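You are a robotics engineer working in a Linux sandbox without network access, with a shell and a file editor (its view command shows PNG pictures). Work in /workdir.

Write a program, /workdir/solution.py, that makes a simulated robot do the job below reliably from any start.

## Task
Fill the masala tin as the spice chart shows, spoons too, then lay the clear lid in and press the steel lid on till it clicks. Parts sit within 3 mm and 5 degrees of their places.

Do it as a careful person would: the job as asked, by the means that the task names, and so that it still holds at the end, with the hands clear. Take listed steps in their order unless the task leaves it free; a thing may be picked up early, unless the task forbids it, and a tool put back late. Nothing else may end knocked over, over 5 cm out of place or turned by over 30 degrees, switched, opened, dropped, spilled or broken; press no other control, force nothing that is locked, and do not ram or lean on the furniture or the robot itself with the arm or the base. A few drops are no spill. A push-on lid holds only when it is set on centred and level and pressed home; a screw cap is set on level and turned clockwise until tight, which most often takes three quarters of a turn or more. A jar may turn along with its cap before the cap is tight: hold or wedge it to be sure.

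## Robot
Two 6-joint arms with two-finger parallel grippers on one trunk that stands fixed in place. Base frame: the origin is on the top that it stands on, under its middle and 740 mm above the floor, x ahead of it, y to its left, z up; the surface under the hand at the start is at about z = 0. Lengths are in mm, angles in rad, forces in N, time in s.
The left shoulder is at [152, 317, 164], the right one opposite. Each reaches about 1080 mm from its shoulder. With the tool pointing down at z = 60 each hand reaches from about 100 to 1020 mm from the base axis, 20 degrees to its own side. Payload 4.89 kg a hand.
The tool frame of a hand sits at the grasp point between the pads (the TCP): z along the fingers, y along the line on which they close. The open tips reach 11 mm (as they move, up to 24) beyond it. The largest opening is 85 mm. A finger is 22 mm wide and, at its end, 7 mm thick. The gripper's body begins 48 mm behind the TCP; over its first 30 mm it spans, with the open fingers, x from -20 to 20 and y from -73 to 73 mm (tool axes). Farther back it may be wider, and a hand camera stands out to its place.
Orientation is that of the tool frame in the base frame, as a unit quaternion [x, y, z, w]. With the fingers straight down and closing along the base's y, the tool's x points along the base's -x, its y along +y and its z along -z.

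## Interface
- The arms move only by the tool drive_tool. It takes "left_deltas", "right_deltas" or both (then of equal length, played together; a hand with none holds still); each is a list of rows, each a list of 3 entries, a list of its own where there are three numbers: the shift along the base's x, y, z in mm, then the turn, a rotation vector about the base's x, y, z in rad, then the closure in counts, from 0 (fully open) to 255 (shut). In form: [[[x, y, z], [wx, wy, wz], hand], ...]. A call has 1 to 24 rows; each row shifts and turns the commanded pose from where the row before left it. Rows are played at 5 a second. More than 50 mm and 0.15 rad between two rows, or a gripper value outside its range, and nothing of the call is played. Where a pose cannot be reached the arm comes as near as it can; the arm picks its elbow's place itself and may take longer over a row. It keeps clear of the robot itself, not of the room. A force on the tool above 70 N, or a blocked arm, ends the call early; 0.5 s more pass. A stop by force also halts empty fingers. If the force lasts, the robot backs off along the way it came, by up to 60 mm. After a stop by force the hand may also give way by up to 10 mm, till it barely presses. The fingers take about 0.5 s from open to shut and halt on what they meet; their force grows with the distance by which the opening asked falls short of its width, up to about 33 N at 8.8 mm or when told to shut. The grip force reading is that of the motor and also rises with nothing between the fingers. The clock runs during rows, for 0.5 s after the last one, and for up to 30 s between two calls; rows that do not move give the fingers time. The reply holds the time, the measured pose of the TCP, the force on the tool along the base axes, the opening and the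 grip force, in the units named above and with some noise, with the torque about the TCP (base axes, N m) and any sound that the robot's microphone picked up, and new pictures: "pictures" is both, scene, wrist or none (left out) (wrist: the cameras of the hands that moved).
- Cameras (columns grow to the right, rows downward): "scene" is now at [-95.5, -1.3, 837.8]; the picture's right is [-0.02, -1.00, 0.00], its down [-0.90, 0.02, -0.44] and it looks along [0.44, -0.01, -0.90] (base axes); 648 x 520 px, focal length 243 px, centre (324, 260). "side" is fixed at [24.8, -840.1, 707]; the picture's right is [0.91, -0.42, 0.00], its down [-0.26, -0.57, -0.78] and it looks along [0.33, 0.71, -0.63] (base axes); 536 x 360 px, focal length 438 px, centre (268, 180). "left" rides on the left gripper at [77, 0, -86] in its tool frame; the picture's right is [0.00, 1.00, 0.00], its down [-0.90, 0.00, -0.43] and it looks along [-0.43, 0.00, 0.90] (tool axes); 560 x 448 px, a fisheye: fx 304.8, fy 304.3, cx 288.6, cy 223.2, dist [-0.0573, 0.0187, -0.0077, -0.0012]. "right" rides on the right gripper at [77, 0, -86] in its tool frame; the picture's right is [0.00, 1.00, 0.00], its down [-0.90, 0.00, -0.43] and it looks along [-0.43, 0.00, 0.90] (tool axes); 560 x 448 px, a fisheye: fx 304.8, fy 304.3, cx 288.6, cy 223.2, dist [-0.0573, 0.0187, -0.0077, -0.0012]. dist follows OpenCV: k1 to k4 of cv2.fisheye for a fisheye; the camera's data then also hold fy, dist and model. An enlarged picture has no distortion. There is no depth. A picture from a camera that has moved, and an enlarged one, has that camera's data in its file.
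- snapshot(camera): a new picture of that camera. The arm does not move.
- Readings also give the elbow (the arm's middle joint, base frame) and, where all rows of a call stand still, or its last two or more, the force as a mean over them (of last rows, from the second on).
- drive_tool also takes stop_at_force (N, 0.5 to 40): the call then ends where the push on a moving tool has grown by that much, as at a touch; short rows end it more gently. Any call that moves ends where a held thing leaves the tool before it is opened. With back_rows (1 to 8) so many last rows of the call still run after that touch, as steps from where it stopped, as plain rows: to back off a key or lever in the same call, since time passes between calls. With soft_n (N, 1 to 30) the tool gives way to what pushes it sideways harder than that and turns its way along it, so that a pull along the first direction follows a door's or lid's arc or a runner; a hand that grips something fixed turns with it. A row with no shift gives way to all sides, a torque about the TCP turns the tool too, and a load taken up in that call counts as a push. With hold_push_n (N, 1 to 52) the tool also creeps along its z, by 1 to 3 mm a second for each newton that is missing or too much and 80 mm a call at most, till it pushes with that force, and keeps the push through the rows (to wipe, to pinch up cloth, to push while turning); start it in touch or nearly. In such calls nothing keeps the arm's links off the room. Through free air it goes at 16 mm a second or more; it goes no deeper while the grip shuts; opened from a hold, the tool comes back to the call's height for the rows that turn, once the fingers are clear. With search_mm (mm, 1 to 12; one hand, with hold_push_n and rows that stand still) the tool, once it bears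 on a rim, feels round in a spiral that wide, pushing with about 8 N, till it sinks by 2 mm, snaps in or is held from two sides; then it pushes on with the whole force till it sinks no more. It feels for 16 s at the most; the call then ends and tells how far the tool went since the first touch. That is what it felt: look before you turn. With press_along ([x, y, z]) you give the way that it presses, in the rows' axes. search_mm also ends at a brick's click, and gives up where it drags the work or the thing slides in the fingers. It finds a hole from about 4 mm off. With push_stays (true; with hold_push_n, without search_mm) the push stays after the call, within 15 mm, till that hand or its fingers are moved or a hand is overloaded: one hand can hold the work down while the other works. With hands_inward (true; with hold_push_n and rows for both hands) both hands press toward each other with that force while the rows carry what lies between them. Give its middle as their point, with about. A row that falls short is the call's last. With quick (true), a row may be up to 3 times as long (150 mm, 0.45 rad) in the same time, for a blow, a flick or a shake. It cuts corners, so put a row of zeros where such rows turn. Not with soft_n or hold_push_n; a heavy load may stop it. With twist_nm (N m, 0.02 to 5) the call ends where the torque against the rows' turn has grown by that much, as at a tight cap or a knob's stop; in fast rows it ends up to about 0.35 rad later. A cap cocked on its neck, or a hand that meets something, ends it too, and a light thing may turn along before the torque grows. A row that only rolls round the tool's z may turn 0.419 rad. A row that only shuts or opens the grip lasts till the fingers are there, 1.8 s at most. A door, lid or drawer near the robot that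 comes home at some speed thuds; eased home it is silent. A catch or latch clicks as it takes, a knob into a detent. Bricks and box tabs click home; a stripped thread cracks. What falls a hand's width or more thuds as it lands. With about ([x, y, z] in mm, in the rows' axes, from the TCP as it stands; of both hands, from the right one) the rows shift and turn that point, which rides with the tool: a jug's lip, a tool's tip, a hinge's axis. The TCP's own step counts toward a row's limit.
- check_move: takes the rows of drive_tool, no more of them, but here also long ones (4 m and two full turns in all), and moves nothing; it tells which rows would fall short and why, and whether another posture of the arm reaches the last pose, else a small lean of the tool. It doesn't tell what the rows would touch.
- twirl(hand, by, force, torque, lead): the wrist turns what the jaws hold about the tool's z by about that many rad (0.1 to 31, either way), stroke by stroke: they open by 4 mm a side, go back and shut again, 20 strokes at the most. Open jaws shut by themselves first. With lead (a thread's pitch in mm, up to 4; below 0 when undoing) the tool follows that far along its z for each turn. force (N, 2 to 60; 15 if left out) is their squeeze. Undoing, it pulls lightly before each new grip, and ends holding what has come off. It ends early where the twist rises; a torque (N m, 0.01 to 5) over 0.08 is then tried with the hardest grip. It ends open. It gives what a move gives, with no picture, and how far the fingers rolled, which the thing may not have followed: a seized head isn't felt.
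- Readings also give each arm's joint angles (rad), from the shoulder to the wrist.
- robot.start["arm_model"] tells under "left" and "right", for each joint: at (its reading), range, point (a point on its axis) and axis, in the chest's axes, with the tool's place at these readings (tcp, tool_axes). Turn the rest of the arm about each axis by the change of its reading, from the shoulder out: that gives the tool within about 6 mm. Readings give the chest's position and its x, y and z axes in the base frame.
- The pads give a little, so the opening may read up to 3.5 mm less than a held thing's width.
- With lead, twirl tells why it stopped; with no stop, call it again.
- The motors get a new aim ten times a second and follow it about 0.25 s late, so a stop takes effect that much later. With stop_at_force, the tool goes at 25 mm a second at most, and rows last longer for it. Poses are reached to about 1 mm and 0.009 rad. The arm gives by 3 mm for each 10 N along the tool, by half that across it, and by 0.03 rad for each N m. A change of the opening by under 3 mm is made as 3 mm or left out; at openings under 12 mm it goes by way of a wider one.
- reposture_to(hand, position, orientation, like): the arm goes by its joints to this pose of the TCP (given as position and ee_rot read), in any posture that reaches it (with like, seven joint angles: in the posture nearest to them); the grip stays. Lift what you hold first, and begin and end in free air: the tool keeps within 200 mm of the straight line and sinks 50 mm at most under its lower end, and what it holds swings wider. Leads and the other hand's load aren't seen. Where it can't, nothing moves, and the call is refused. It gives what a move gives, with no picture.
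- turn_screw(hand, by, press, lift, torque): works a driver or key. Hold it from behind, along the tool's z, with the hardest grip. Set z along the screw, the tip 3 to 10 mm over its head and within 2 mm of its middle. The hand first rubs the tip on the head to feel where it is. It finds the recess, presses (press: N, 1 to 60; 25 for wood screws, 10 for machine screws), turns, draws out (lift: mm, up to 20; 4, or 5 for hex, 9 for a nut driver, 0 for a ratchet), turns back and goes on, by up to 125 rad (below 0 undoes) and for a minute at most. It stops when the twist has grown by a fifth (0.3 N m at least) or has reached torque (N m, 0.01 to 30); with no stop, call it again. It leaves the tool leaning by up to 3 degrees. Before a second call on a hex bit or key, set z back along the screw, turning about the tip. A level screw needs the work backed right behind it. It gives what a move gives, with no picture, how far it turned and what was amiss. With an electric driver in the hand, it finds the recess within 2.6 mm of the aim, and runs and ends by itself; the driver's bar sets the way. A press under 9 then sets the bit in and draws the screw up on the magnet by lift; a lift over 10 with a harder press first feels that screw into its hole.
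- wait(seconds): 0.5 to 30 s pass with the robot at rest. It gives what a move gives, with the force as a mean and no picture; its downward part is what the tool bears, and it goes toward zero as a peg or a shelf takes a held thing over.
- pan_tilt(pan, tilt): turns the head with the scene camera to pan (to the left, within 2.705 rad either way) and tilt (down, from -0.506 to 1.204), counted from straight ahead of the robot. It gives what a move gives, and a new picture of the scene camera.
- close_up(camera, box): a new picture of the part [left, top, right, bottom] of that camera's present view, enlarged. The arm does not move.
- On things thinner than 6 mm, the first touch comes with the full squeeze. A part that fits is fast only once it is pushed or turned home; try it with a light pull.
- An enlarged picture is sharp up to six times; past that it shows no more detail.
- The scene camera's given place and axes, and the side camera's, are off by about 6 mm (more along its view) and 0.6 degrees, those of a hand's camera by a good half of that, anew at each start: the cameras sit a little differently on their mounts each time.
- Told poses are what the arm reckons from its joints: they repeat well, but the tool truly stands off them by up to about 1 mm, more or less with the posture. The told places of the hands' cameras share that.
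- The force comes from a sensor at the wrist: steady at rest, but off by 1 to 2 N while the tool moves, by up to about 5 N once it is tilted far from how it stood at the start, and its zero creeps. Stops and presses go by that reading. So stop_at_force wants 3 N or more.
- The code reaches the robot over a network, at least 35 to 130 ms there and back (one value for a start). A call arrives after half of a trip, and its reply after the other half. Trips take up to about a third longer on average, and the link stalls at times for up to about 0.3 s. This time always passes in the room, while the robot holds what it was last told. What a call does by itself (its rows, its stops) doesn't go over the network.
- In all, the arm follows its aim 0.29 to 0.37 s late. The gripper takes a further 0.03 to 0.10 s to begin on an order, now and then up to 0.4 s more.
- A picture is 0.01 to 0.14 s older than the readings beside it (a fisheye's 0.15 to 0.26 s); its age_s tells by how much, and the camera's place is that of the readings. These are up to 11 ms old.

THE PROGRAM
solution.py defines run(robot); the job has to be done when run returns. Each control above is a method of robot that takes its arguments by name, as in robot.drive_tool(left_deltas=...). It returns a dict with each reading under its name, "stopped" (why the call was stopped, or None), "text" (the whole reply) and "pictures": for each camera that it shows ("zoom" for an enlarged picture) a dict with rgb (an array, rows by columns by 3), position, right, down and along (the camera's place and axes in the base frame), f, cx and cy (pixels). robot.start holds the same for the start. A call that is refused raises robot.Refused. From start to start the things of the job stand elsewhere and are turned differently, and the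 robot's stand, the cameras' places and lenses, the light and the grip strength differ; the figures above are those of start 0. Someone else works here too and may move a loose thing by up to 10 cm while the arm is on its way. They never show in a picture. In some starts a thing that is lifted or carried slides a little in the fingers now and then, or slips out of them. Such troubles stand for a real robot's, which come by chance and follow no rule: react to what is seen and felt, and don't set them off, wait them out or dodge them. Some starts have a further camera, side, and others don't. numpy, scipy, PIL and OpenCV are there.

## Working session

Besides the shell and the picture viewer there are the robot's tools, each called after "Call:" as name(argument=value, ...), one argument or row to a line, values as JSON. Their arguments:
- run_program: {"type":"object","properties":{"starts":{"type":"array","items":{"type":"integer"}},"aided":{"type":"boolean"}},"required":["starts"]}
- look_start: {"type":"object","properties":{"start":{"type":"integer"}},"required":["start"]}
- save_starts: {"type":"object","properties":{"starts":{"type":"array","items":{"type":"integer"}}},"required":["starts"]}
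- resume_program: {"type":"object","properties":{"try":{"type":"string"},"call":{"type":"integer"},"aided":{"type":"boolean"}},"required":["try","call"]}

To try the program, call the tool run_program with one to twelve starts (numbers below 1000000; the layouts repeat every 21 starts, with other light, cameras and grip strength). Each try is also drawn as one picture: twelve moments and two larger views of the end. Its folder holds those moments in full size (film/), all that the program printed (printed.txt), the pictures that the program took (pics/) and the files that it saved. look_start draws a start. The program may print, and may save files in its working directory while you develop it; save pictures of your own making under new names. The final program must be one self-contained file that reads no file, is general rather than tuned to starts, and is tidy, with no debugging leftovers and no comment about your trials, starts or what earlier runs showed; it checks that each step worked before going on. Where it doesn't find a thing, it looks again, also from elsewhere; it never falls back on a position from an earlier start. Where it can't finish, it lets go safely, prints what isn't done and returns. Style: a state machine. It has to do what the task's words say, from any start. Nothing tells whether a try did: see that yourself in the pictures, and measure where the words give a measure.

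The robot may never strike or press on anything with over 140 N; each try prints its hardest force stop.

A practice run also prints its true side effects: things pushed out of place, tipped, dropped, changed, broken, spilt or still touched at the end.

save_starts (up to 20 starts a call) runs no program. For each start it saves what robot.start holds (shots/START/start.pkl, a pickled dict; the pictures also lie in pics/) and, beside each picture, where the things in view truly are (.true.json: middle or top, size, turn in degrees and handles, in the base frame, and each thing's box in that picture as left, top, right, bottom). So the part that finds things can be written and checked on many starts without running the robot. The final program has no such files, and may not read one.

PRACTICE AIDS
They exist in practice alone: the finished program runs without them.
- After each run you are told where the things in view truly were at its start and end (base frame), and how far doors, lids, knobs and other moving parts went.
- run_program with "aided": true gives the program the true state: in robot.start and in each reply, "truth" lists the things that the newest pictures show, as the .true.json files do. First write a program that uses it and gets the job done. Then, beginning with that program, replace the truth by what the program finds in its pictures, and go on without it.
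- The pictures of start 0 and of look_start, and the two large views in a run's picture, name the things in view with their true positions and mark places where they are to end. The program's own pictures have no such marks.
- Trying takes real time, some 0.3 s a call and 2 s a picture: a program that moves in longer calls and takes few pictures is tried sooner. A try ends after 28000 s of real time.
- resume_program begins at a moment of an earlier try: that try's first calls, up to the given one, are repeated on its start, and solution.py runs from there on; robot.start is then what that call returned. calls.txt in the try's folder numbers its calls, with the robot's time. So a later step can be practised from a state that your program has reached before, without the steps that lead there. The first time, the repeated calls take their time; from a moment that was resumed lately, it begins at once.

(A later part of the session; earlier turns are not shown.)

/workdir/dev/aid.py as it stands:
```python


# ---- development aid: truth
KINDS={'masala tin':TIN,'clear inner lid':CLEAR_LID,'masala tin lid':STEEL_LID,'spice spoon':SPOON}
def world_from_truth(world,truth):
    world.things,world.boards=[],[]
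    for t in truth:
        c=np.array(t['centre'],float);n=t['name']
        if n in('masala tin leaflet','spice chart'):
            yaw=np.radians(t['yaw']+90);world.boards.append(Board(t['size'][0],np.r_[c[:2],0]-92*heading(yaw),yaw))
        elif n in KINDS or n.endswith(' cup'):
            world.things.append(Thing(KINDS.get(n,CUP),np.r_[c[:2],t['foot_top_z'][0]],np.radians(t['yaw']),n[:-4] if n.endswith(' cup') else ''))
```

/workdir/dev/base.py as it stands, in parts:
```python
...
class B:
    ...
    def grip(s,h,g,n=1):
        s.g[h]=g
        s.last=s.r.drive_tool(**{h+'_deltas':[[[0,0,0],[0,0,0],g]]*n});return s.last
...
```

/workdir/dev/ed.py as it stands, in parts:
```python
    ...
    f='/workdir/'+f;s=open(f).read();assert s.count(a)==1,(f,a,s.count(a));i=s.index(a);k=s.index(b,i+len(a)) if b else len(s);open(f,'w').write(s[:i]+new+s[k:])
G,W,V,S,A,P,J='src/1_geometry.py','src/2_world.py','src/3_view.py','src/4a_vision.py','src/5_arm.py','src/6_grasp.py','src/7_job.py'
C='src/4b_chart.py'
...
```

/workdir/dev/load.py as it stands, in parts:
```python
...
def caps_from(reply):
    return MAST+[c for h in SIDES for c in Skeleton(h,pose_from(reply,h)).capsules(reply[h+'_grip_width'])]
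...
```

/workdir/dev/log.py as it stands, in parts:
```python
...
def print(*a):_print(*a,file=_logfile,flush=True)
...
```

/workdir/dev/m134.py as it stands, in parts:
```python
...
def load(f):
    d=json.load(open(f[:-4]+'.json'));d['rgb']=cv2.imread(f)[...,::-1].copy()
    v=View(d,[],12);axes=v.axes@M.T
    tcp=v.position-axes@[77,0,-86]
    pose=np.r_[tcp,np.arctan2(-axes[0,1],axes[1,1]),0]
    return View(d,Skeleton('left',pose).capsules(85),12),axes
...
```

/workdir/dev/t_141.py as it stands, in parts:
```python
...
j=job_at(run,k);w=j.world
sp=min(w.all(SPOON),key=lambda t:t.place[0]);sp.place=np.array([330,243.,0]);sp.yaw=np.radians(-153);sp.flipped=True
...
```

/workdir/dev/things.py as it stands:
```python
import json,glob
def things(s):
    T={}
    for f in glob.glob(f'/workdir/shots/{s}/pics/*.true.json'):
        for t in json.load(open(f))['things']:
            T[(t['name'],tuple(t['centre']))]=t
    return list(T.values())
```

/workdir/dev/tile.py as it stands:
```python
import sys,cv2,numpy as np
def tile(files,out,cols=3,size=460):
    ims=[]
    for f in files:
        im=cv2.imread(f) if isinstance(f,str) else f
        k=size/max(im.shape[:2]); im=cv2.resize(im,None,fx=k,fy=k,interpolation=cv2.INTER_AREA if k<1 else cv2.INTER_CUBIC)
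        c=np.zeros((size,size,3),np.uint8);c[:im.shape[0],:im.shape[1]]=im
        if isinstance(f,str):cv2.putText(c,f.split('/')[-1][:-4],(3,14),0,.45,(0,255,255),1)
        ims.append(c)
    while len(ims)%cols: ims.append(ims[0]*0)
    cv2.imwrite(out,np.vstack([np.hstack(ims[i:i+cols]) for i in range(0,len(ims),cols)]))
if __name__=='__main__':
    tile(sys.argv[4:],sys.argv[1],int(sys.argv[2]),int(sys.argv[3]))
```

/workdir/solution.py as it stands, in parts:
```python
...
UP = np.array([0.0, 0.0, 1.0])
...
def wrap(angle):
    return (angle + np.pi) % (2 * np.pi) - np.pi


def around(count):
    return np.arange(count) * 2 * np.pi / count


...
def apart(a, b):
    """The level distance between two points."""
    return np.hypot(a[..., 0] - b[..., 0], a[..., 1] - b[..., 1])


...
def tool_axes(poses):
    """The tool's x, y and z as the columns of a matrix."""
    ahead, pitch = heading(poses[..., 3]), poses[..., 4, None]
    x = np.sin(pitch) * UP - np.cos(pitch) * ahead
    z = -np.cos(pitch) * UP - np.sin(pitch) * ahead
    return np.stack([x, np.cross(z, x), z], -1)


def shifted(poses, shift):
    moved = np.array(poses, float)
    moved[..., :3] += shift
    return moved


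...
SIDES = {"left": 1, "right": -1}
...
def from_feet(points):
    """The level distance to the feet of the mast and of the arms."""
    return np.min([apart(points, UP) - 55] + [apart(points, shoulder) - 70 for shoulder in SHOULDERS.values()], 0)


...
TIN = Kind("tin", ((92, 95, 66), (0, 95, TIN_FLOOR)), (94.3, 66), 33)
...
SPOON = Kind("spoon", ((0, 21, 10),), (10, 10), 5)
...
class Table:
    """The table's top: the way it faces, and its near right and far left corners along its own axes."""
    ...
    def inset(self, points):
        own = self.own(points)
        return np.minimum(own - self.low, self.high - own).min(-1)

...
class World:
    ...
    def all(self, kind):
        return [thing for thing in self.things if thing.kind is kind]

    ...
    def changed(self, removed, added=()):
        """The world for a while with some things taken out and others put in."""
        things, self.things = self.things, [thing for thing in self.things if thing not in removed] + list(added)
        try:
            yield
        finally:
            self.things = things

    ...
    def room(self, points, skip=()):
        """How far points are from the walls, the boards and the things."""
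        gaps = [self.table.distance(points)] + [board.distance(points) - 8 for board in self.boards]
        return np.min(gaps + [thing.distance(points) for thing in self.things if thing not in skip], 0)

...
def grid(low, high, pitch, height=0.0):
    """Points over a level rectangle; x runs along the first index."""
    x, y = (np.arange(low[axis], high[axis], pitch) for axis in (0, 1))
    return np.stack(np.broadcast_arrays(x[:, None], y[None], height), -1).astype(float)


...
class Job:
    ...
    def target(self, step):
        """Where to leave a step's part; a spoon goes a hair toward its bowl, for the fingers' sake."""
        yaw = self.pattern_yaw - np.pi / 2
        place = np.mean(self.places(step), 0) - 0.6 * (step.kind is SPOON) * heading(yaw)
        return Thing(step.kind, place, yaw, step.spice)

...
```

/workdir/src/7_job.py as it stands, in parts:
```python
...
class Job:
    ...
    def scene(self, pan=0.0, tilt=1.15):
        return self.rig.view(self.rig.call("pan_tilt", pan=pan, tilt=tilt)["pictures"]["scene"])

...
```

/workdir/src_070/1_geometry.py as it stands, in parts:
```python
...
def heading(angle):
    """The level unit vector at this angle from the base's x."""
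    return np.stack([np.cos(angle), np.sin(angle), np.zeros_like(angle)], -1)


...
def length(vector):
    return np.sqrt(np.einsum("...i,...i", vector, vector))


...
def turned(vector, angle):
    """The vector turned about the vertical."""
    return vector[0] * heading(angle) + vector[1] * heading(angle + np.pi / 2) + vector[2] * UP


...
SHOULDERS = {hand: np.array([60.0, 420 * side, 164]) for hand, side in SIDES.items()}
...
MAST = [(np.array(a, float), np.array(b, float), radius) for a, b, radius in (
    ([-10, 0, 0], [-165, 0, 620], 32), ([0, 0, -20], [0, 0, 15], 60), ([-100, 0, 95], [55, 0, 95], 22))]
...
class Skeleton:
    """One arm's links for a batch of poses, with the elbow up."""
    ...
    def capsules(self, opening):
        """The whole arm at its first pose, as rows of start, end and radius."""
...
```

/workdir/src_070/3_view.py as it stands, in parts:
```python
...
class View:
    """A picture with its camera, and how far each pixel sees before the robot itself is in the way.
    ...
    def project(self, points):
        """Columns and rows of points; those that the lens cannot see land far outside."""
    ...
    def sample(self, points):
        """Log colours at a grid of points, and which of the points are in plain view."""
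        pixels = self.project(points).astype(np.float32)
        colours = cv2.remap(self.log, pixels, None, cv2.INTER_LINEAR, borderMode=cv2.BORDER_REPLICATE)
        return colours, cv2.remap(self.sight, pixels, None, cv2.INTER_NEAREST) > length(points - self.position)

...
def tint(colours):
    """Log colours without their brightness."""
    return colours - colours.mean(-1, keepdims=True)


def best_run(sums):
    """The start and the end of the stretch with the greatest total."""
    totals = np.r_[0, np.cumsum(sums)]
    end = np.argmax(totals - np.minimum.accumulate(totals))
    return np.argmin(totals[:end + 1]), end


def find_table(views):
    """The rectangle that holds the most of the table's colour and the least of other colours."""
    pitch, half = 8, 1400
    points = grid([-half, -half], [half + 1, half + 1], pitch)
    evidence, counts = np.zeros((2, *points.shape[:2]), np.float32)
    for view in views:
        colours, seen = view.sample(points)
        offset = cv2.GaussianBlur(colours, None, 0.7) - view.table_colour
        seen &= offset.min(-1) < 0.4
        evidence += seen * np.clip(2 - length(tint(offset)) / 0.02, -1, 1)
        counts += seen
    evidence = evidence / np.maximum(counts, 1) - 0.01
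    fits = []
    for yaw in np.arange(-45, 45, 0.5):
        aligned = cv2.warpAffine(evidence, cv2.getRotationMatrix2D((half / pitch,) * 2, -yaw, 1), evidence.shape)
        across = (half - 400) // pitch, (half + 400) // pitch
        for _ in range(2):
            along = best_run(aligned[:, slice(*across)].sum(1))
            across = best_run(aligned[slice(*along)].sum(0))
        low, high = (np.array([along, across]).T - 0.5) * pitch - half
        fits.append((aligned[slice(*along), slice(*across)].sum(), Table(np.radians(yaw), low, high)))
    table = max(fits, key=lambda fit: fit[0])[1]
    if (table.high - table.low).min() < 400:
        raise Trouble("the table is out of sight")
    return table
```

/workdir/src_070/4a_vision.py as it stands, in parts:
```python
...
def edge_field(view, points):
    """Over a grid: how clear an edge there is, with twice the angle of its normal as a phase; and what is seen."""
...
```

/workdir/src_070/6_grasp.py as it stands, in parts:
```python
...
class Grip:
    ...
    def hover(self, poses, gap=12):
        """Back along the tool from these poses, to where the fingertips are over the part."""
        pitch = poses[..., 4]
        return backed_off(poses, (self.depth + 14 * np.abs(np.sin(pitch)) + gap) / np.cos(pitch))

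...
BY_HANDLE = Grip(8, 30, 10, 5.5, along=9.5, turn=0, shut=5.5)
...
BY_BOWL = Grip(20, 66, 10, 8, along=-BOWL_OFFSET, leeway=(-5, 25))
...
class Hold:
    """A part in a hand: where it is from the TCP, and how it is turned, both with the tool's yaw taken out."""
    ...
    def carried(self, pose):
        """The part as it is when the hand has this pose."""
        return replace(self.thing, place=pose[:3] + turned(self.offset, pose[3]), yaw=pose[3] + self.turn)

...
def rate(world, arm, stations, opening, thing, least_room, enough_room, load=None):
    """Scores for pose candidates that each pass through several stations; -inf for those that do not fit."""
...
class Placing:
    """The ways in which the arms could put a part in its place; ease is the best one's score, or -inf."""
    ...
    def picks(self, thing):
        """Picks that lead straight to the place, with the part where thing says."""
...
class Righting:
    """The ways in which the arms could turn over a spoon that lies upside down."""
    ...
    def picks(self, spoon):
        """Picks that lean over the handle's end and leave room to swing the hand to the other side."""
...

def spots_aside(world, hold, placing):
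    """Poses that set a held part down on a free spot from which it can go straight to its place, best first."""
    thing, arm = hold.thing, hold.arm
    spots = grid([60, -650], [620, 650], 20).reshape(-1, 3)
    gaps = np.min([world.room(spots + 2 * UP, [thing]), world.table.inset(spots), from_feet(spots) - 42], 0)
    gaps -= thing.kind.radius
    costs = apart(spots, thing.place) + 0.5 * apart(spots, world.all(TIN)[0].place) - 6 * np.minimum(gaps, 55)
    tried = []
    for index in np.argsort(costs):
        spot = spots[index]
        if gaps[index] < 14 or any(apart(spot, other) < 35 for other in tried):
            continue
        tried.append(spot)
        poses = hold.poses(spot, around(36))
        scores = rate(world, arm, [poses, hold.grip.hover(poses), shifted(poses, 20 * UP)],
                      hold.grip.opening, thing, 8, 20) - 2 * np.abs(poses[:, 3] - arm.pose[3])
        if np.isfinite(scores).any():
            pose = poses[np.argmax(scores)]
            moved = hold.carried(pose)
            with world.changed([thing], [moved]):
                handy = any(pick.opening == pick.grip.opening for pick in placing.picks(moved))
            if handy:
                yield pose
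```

```bash
cd /workdir && python3 - <<'E'
p='src/6_grasp.py';s=open(p).read()
a=s.index('def spots_aside(')
s=s[:a]+'''def is_handy(world, hold, placing, pose):
    """Whether a held part, set down with this pose, could go straight to its place; a spoon also if it turns a bit."""
    moved = hold.carried(pose)
    ways = [replace(moved, yaw=moved.yaw + turn) for turn in ((-0.12, 0.12) if moved.kind is SPOON else (0,))]
    with world.changed([hold.thing]):
        return all(any(pick.opening == pick.grip.opening for pick in placing.picks(way)) for way in ways)


def spots_aside(world, hold, placing):
    """Poses that set a held part down on a free spot, best first; those that are not handy come last."""
    thing, arm = hold.thing, hold.arm
    spots = grid([60, -650], [620, 650], 20).reshape(-1, 3)
    gaps = np.min([world.room(spots + 2 * UP, [thing]), world.table.inset(spots), from_feet(spots) - 42], 0)
    gaps -= thing.kind.radius
    costs = apart(spots, thing.place) + 0.5 * apart(spots, world.all(TIN)[0].place) - 6 * np.minimum(gaps, 55)
    tried, unhandy = [], []
    for index in np.argsort(costs):
        spot = spots[index]
        if gaps[index] < 14 or any(apart(spot, other) < 35 for other in tried):
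            continue
        tried.append(spot)
        poses = hold.poses(spot, around(36))
        scores = rate(world, arm, [poses, hold.grip.hover(poses), shifted(poses, 20 * UP)],
                      hold.grip.opening, thing, 8, 20) - 2 * np.abs(poses[:, 3] - arm.pose[3])
        poses = [poses[turn] for turn in np.argsort(-scores) if np.isfinite(scores[turn])]
        for pose in poses[::3] if thing.kind is SPOON else poses[:1]:
            if is_handy(world, hold, placing, pose):
                yield pose
                break
        else:
            unhandy += poses[:1]
    yield from unhandy
'''
open(p,'w').write(s)
E
dev/build.sh final; awk 'length>120' solution.py; head -5 dev/load.py; cd dev; cat > t_141b.py <<'E'
from t_141 import *
class A:pass
for flipped,grip in((True,BY_BOWL),(False,BY_HANDLE)):
 for hand in SIDES:
  for yaw in np.radians([-153,-33,27,147]):
    arm=next(a for a in w.arms if a.hand==hand);sp.flipped=flipped;sp.yaw=yaw
    pose=grip.poses(arm,sp,0.0,np.array([yaw+.6*flipped]))[0]
    j.rig.readings[hand+'_position']=pose[:3];j.rig.readings[hand+'_ee_rot']=Rotation.from_matrix(tool_axes(pose)).as_quat()
    h=Hold(arm,sp,grip);step=j.steps[8];pl=Righting(w) if flipped else Placing(w,sp,j.target(step))
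    t=time.time();p=next(spots_aside(w,h,pl));m=h.carried(p)
    print(flipped,hand,round(np.degrees(yaw)),'->',m.place,round(np.degrees(wrap(m.yaw))),is_handy(w,h,pl,p),'%.1fs'%(time.time()-t))
E
python3 t_141b.py
```

```text
2308 solution.py
"""exec all src parts into this namespace"""
import glob,pickle,json,sys,os
sys.path.insert(0,'/workdir/dev')
for _f in sorted(glob.glob('/workdir/src/*.py')):
    exec(compile(open(_f).read(),_f,'exec'))
True left -153 -> [440. 270.   0.] -74 True 1.7s
True left -33 -> [440. 270.   0.] -84 True 1.3s
True left 27 -> [440. 270.   0.] -74 True 1.7s
True left 147 -> [440. 270.   0.] -84 True 1.6s
True right -153 -> [460. 310.   0.] -94 True 7.1s
True right -33 -> [440. 270.   0.] -74 True 1.3s
True right 27 -> [440. 270.   0.] -84 True 1.8s
True right 147 -> [440. 270.   0.] -84 True 1.9s
False left -153 -> [440. 230.   0.] -150 True 0.0s
False left -33 -> [440. 230.   0.] -30 True 0.0s
False left 27 -> [440. 230.   0.] 30 True 0.0s
False left 147 -> [440. 230.   0.] 150 True 0.0s
False right -153 -> [440. 230.   0.] -150 True 0.0s
False right -33 -> [440. 230.   0.] -30 True 0.0s
False right 27 -> [440. 230.   0.] 30 True 0.0s
False right 147 -> [440. 230.   0.] 150 True 0.0s
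```

```bash
cd /workdir && python3 - <<'E'
import cv2,numpy as np
a=[cv2.imread(f'runs/{r}/pics/{k}_scene.png') for r in('075_start150','073_start129') for k in('011','012')]
print([None if x is None else x.shape for x in a])
E
ls runs/075_start150/pics | grep scene.png
```

```text
[None, (520, 648, 3), (520, 648, 3), (520, 648, 3)]
000_scene.png
001_scene.png
012_scene.png
013_scene.png
014_scene.png
016_scene.png[ WARN:0@0.007] global loadsave.cpp:275 findDecoder imread_('runs/075_start150/pics/011_scene.png'): can't open/read file: check file path/integrity
```

```bash
cd /workdir/dev && cat > t_tab.py <<'E'
from load import *
np.set_printoptions(suppress=True,precision=1,linewidth=200)
def scenes(run):
    fs=sorted(glob.glob(f'/workdir/runs/{run}/pics/*scene.png'))[2:4];out=[]
    for f in fs:
        d=json.load(open(f[:-4]+'.json'));d['rgb']=cv2.imread(f)[...,::-1].copy()
        caps=list(MAST)
        for h,s in SIDES.items():
            a=s*0.1;caps+=Skeleton(h,np.r_[SHOULDERS[h]+320*heading(a)+240*UP,a,0]).capsules(85)
        out.append(View(d,caps))
    return out
def draw(v,t):
    im=v.picture['rgb'][...,::-1].copy();im[v.sight<1e4]=im[v.sight<1e4]*.8+(50,0,0)
    c=np.array([[t.low[0],t.low[1],0],[t.high[0],t.low[1],0],[t.high[0],t.high[1],0],[t.low[0],t.high[1],0]]);c=np.array([turned(p,t.yaw) for p in c])
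    cv2.polylines(im,[v.project(c).astype(np.int32)],True,(0,0,255));return im
if __name__=='__main__':
  ims=[]
  for r in sys.argv[1:]:
    V=scenes(r);t=find_table(V);print(r,np.degrees(t.yaw),t.low,t.high);ims.append(np.hstack([draw(v,t) for v in V]))
  cv2.imwrite('/workdir/v/tab.png',np.vstack(ims))
E
python3 t_tab.py 075_start150 073_start129
```

```text
075_start150 -6.5 [-108. -508.] [548. 836.]
073_start129 -11.0 [-124. -460.] [604. 876.]
```

View /workdir/v/tab.png

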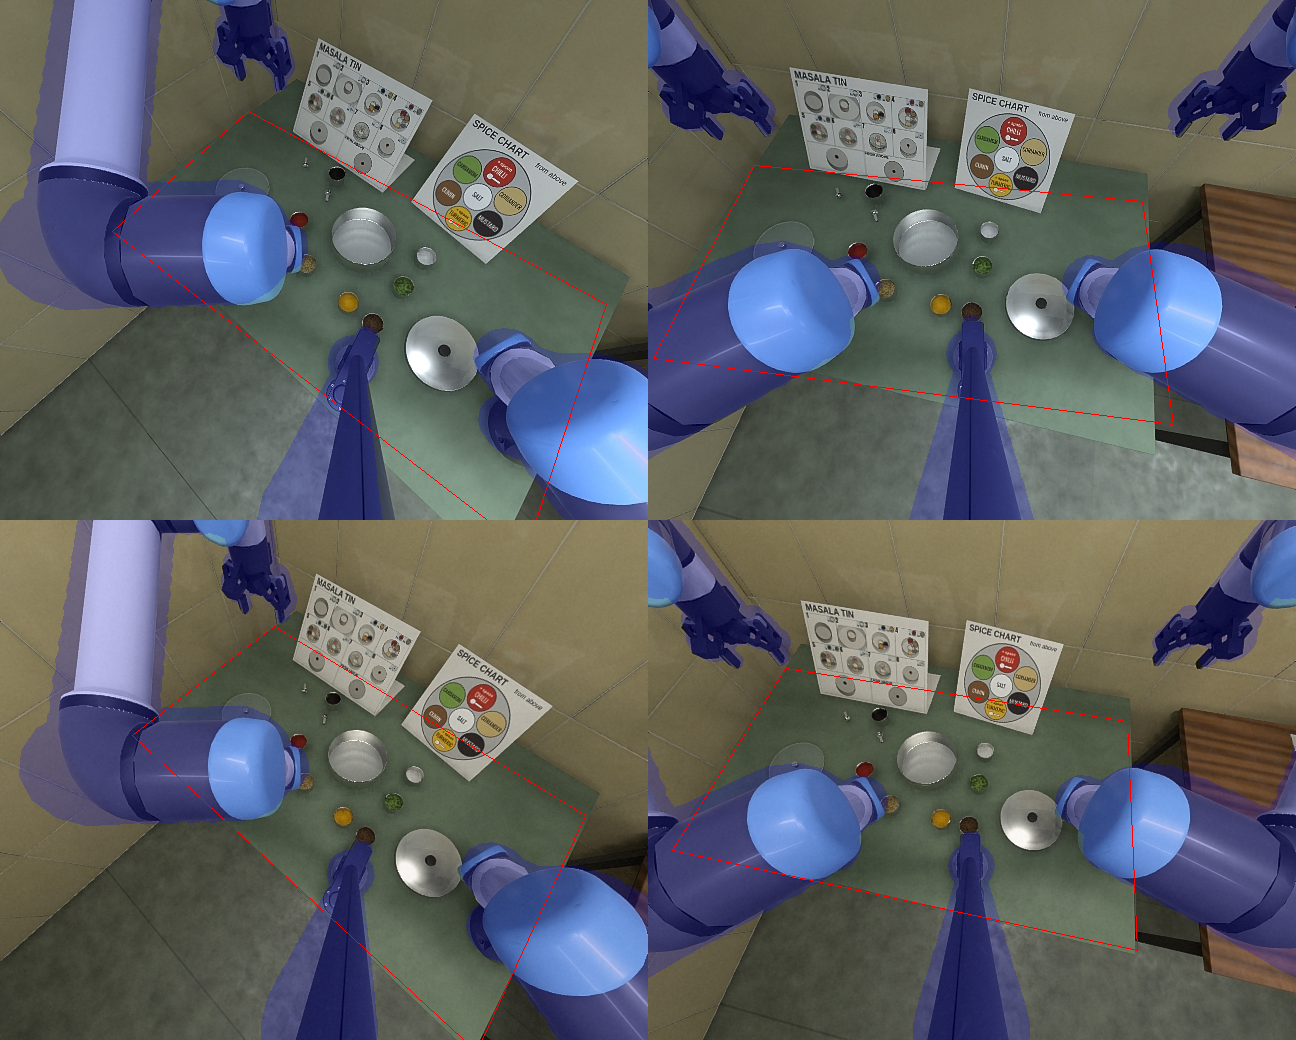

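```bash
cd /workdir/dev && cat > t_tab2.py <<'E'
from t_tab import *
import re,time
def find_table2(views):
    pitch, half = 8, 1400
    points = grid([-half, -half], [half + 1, half + 1], pitch)
    evidence, counts = np.zeros((2, *points.shape[:2]), np.float32)
    for view in views:
        colours, seen = view.sample(points)
        offset = cv2.GaussianBlur(colours, None, 0.7) - view.table_colour
        seen &= offset.min(-1) < 0.4
        evidence += seen * np.clip(2 - length(tint(offset)) / 0.02, -1, 1)
        counts += seen
    evidence = evidence / np.maximum(counts, 1) - 0.01
    edges = sum(edge_field(view, points)[0] for view in views) * ndimage.binary_dilation(evidence > 0, iterations=3)
    edges *= ndimage.binary_erosion(counts > 0, iterations=3)
    fits = []
    for yaw in np.arange(-45, 45, 0.5):
        M=cv2.getRotationMatrix2D((half / pitch,) * 2, -yaw, 1)
        aligned = cv2.warpAffine(evidence, M, evidence.shape)
        e=cv2.warpAffine((edges*np.exp(-2j*np.radians(yaw))).real.astype(np.float32),M,evidence.shape)
        across = (half - 400) // pitch, (half + 400) // pitch
        for _ in range(2):
            along = best_run(aligned[:, slice(*across)].sum(1))
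            across = best_run(aligned[slice(*along)].sum(0))
        low, high = (np.array([along, across]).T - 0.5) * pitch - half
        a,b=e.sum(1),-e.sum(0)
        fits.append((yaw,aligned[slice(*along), slice(*across)].sum(),a.max()+b.max(),(np.diff(a)**2).sum()+(np.diff(b)**2).sum(),*low,*high))
    return np.array(fits)
R={}
for r in sorted(glob.glob('/workdir/runs/*')):
    n=r.split('/')[-1];k=int(n[:3]);s=int(n.split('start')[1])
    if k in(42,51,61,63,70,71,73,75) and len(glob.glob(r+'/pics/*scene.png'))>3:R.setdefault(s%21,[]).append(n)
for l in sorted(R):
    F=[find_table2(scenes(n)) for n in R[l]]
    print(l,*(np.array([f[np.argmax(f[:,c]),0] for f in F]) for c in(1,2,3)),np.ptp([f[np.argmax(f[:,1]),4:] for f in F],0),np.ptp([f[np.argmax(f[:,3]),4:] for f in F],0))
E
time python3 t_tab2.py
```

```text
0 [0.] [-1.5] [0.] [0. 0. 0. 0.] [0. 0. 0. 0.]
1 [-5.5 -5.  -6.  -6.5 -4.5] [-7.  -7.5 -8.  -7.5 -6.5] [-6.5 -6.5 -7.  -7.5 -6. ] [ 8. 16. 32. 16.] [ 8.  8. 32. 16.]
2 [-10.5 -10.5 -11.5 -11.  -11.5] [-11.5 -13.5 -13.5 -12.  -14. ] [-12.  -12.  -12.5 -12.  -13. ] [16. 24. 64. 24.] [16. 24. 48. 24.]
3 [-12.  -12.  -11.5 -11.   -6.5] [-14.  -13.5 -12.  -12.5 -13.5] [-13.  -13.  -12.5 -12.5 -12.5] [16. 56. 56. 40.] [16. 16. 32. 24.]
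4 [-5.5 -5.5 -5.5 -6.5 -6. ] [-6.  -7.  -6.  -7.5 -6.5] [-6.  -6.  -6.  -7.  -6.5] [16. 32. 56. 32.] [16. 40. 56. 32.]
5 [0. 0. 0. 0.] [0. 0. 0. 0.] [0. 0. 0. 0.] [ 8. 24. 16.  8.] [ 8. 24. 16.  8.]
6 [8.  8.  8.5 8. ] [7.  7.  7.5 7. ] [7.5 6.5 8.  7. ] [ 8. 16. 40. 24.] [16. 16. 32. 24.]
7 [-4.5 -4.  -4.  -4. ] [-5.  -5.  -5.  -4.5] [-5.  -4.5 -4.5 -4. ] [24.  8. 48. 16.] [24.  8. 48. 24.]
8 [-13.5 -14.  -13.  -13.5] [-15.  -15.5 -14.  -14.5] [-14.5 -14.5 -14.5 -14.5] [24. 16. 64. 40.] [24. 16. 88. 32.]
9 [ 0.   0.   0.  -1.5] [-3.  -2.  -2.5 -2.5] [-3.  -2.5 -3.  -3. ] [16. 40.  8. 24.] [16. 24. 40. 16.]
10 [-3.  -4.  -2.5 -3.5] [-5.5 -6.  -5.  -5.5] [-5.  -5.5 -5.  -5. ] [16.  8. 48. 32.] [ 8. 16. 64. 32.]
11 [-33.5 -33.5 -34.  -33.5] [-33.  -33.5 -33.  -33. ] [-33.  -33.5 -33.  -33. ] [ 8.  8. 16. 16.] [ 8. 16. 24. 16.]
12 [7.  7.  6.5 7.  6.5] [6.  7.  5.5 6.  6. ] [6.  6.  6.  5.5 5.5] [ 8. 24. 32. 32.] [ 8. 32. 40. 32.]
13 [14.  14.  13.5 14.  14.5] [13.5 13.  12.5 13.5 14. ] [13.  13.  12.5 13.5 13.5] [16. 40. 32.  8.] [16. 48. 32. 16.]
14 [-13.  -12.5 -12.5 -12.5 -12.5] [-13.  -13.5 -13.  -13.  -13.5] [-13.5 -13.5 -13.5 -13.5 -14. ] [ 8. 16. 40.  8.] [ 8. 24. 32. 16.]
15 [ 0.  0.  0.  0. -1.  1.] [-2.5 -2.5 -1.  -1.  -1.5 -1. ] [-1.5  0.  -1.   0.  -2.   0. ] [ 8. 40. 88. 48.] [  8.  48. 120.  48.]
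16 [11.  11.  11.5 11.  11.5 11. ] [10.5 11.  10.5 10.  11.  10.5] [11.  11.  10.5 10.5 11.  10. ] [ 32.  32. 112.  16.] [ 32.  24. 104.   8.]
17 [-4.  -3.5 -4.  -3.5 -3.5] [-5.  -5.  -4.  -5.  -5.5] [-5.  -4.5 -4.5 -5.  -5.5] [16. 16. 72. 16.] [16.  8. 24. 24.]
18 [-11.  -12.  -11.  -11.  -10.5] [-12.  -12.  -11.5 -11.5 -11.5] [-12.  -12.  -11.5 -12.  -11.5] [16. 16. 32. 32.] [16. 16. 32. 32.]
19 [-7.5 -6.5 -7.5 -6.5 -7. ] [-8.  -7.5 -8.5 -7.  -7.5] [-8.  -7.5 -8.  -7.5 -7.5] [16.  8. 16.  8.] [16. 16. 24. 16.]
20 [-5.  -5.  -5.  -4.  -4.5] [-5.5 -5.5 -6.  -5.5 -4.5] [-5.5 -5.  -5.5 -4.  -5. ] [16. 24. 32. 24.] [16. 32. 32. 32.]
real	0m32.555s
user	0m39.500s
sys	0m7.642s
```

```bash
cd /workdir && python3 - <<'E'
p='src/3_view.py';s=open(p).read()
def sub(a,b):
    global s
    assert s.count(a)==1,a
    s=s.replace(a,b)
sub('''    """The rectangle that holds the most of the table's colour and the least of other colours."""''',
'''    """The rectangle that holds the most of the table's colour and the least of others, and runs along its edges."""''')
sub('''    fits = []
    for yaw in np.arange(-45, 45, 0.5):
        aligned = cv2.warpAffine(evidence, cv2.getRotationMatrix2D((half / pitch,) * 2, -yaw, 1), evidence.shape)
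''','''    edges = sum(edge_field(view, points)[0] for view in views)
    edges *= ndimage.binary_dilation(evidence > 0, iterations=3) & ndimage.binary_erosion(counts > 0, iterations=3)
    fits = []
    for yaw in np.radians(np.arange(-44.75, 45, 0.5)):
        turn = cv2.getRotationMatrix2D((half / pitch,) * 2, -np.degrees(yaw), 1)
        aligned, lines = (cv2.warpAffine(layer.astype(np.float32), turn, evidence.shape)
                          for layer in (evidence, (edges * np.exp(-2j * yaw)).real))
        sharpness = sum((np.diff(lines.sum(axis)) ** 2).sum() for axis in (0, 1))
''')
sub('''fits.append((aligned[slice(*along), slice(*across)].sum(), Table(np.radians(yaw), low, high)))''',
'''fits.append((aligned[slice(*along), slice(*across)].sum() * sharpness, Table(yaw, low, high)))''')
open(p,'w').write(s)
E
dev/build.sh final; awk 'length>120' solution.py; cd dev; cat > t_tab3.py <<'E'
from t_tab import *
R={}
for r in sorted(glob.glob('/workdir/runs/*')):
    n=r.split('/')[-1];k=int(n[:3]);s=int(n.split('start')[1])
    if k in(42,51,61,63,70,71,73,75) and len(glob.glob(r+'/pics/*scene.png'))>3:R.setdefault(s%21,[]).append(n)
old={};exec(open('/workdir/dev/final_075.py').read(),old:={'__name__':'__main__'})
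for l in sorted(R):
    T=[find_table(scenes(n)) for n in R[l]];first=[];fo=[]
    for n in R[l]:
        f=f'/workdir/runs/{n}/views.pkl'
        if os.path.exists(f):
            d=pickle.load(open(f,'rb'))[0];pic=dict(d['pic']);pic['rgb']=cv2.imdecode(pic['rgb'],1);v=View(pic,caps_from(d['readings']))
            first.append(find_table([v]).yaw);fo.append(old['find_table']([v]).yaw)
    print(l,np.degrees([t.yaw for t in T]),'first view new',np.degrees(first),'old',np.degrees(fo))
E
python3 t_tab3.py
```

```text
2313 solution.py
0 [-0.8] first view new [] old []
1 [-6.8 -6.2 -7.3 -7.8 -6.2] first view new [-6.2 -6.2 -7.3] old [-6.5 -6.  -5.5]
2 [-11.8 -12.2 -12.2 -12.2 -12.8] first view new [-11.8 -12.2 -12.2] old [-11.5 -11.  -12.5]
3 [-12.8 -13.2 -12.2 -12.2 -12.2] first view new [-12.2 -12.8 -12.2] old [-12.  -12.5 -12.5]
4 [-6.2 -6.2 -6.2 -7.3 -6.8] first view new [-6.2 -6.2 -6.2] old [-6.5 -6.5 -6. ]
5 [-0.8  0.2  0.2  0.2] first view new [-0.8  0.2  0.2] old [0. 0. 0.]
6 [7.8 6.8 8.2 7.3] first view new [7.3 8.2] old [7.  8.5]
7 [-4.8 -4.2 -4.8 -4.2] first view new [-4.8 -4.8] old [-4.5 -5. ]
8 [-14.3 -14.8 -14.3 -14.3] first view new [-14.8 -14.3] old [-13.5 -14. ]
9 [-3.2 -2.8 -2.8 -3.2] first view new [-2.8 -2.8] old [-2.5 -1.5]
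10 [-5.2 -5.2 -4.8 -5.2] first view new [-4.2] old [-4.5]
11 [-33.2 -33.2 -33.2 -32.8] first view new [-33.2] old [-34.]
12 [6.2 6.2 5.8 5.8 5.8] first view new [5.8 6.2] old [6.5 7.5]
13 [13.2 13.2 12.2 13.2 13.2] first view new [13.8 12.8] old [17.  13.5]
14 [-13.2 -13.8 -13.2 -13.2 -13.8] first view new [-13.2 -13.2] old [-13. -13.]
15 [-1.2 -1.2 -1.2 -0.8 -1.8 -0.8] first view new [-1.8 -1.8 -1.8] old [-1.  -1.5  0. ]
16 [11.2 10.8 10.8 10.8 10.8 10.2] first view new [10.8 10.8 10.2] old [10.5 11.  11. ]
17 [-5.2 -4.8 -4.8 -4.8 -5.2] first view new [-5.2 -4.8] old [-3.5 -4. ]
18 [-11.8 -12.2 -11.8 -12.2 -11.8] first view new [-11.8 -12.2 -11.2] old [-11.5 -11.5 -11.5]
19 [-8.2 -7.3 -8.2 -7.8 -7.8] first view new [-7.8 -7.8 -7.8] old [-8.  -6.5 -8. ]
20 [-5.2 -5.2 -5.2 -4.2 -4.8] first view new [-5.2 -5.2 -5.2] old [-5.5 -5.5 -6. ]
```

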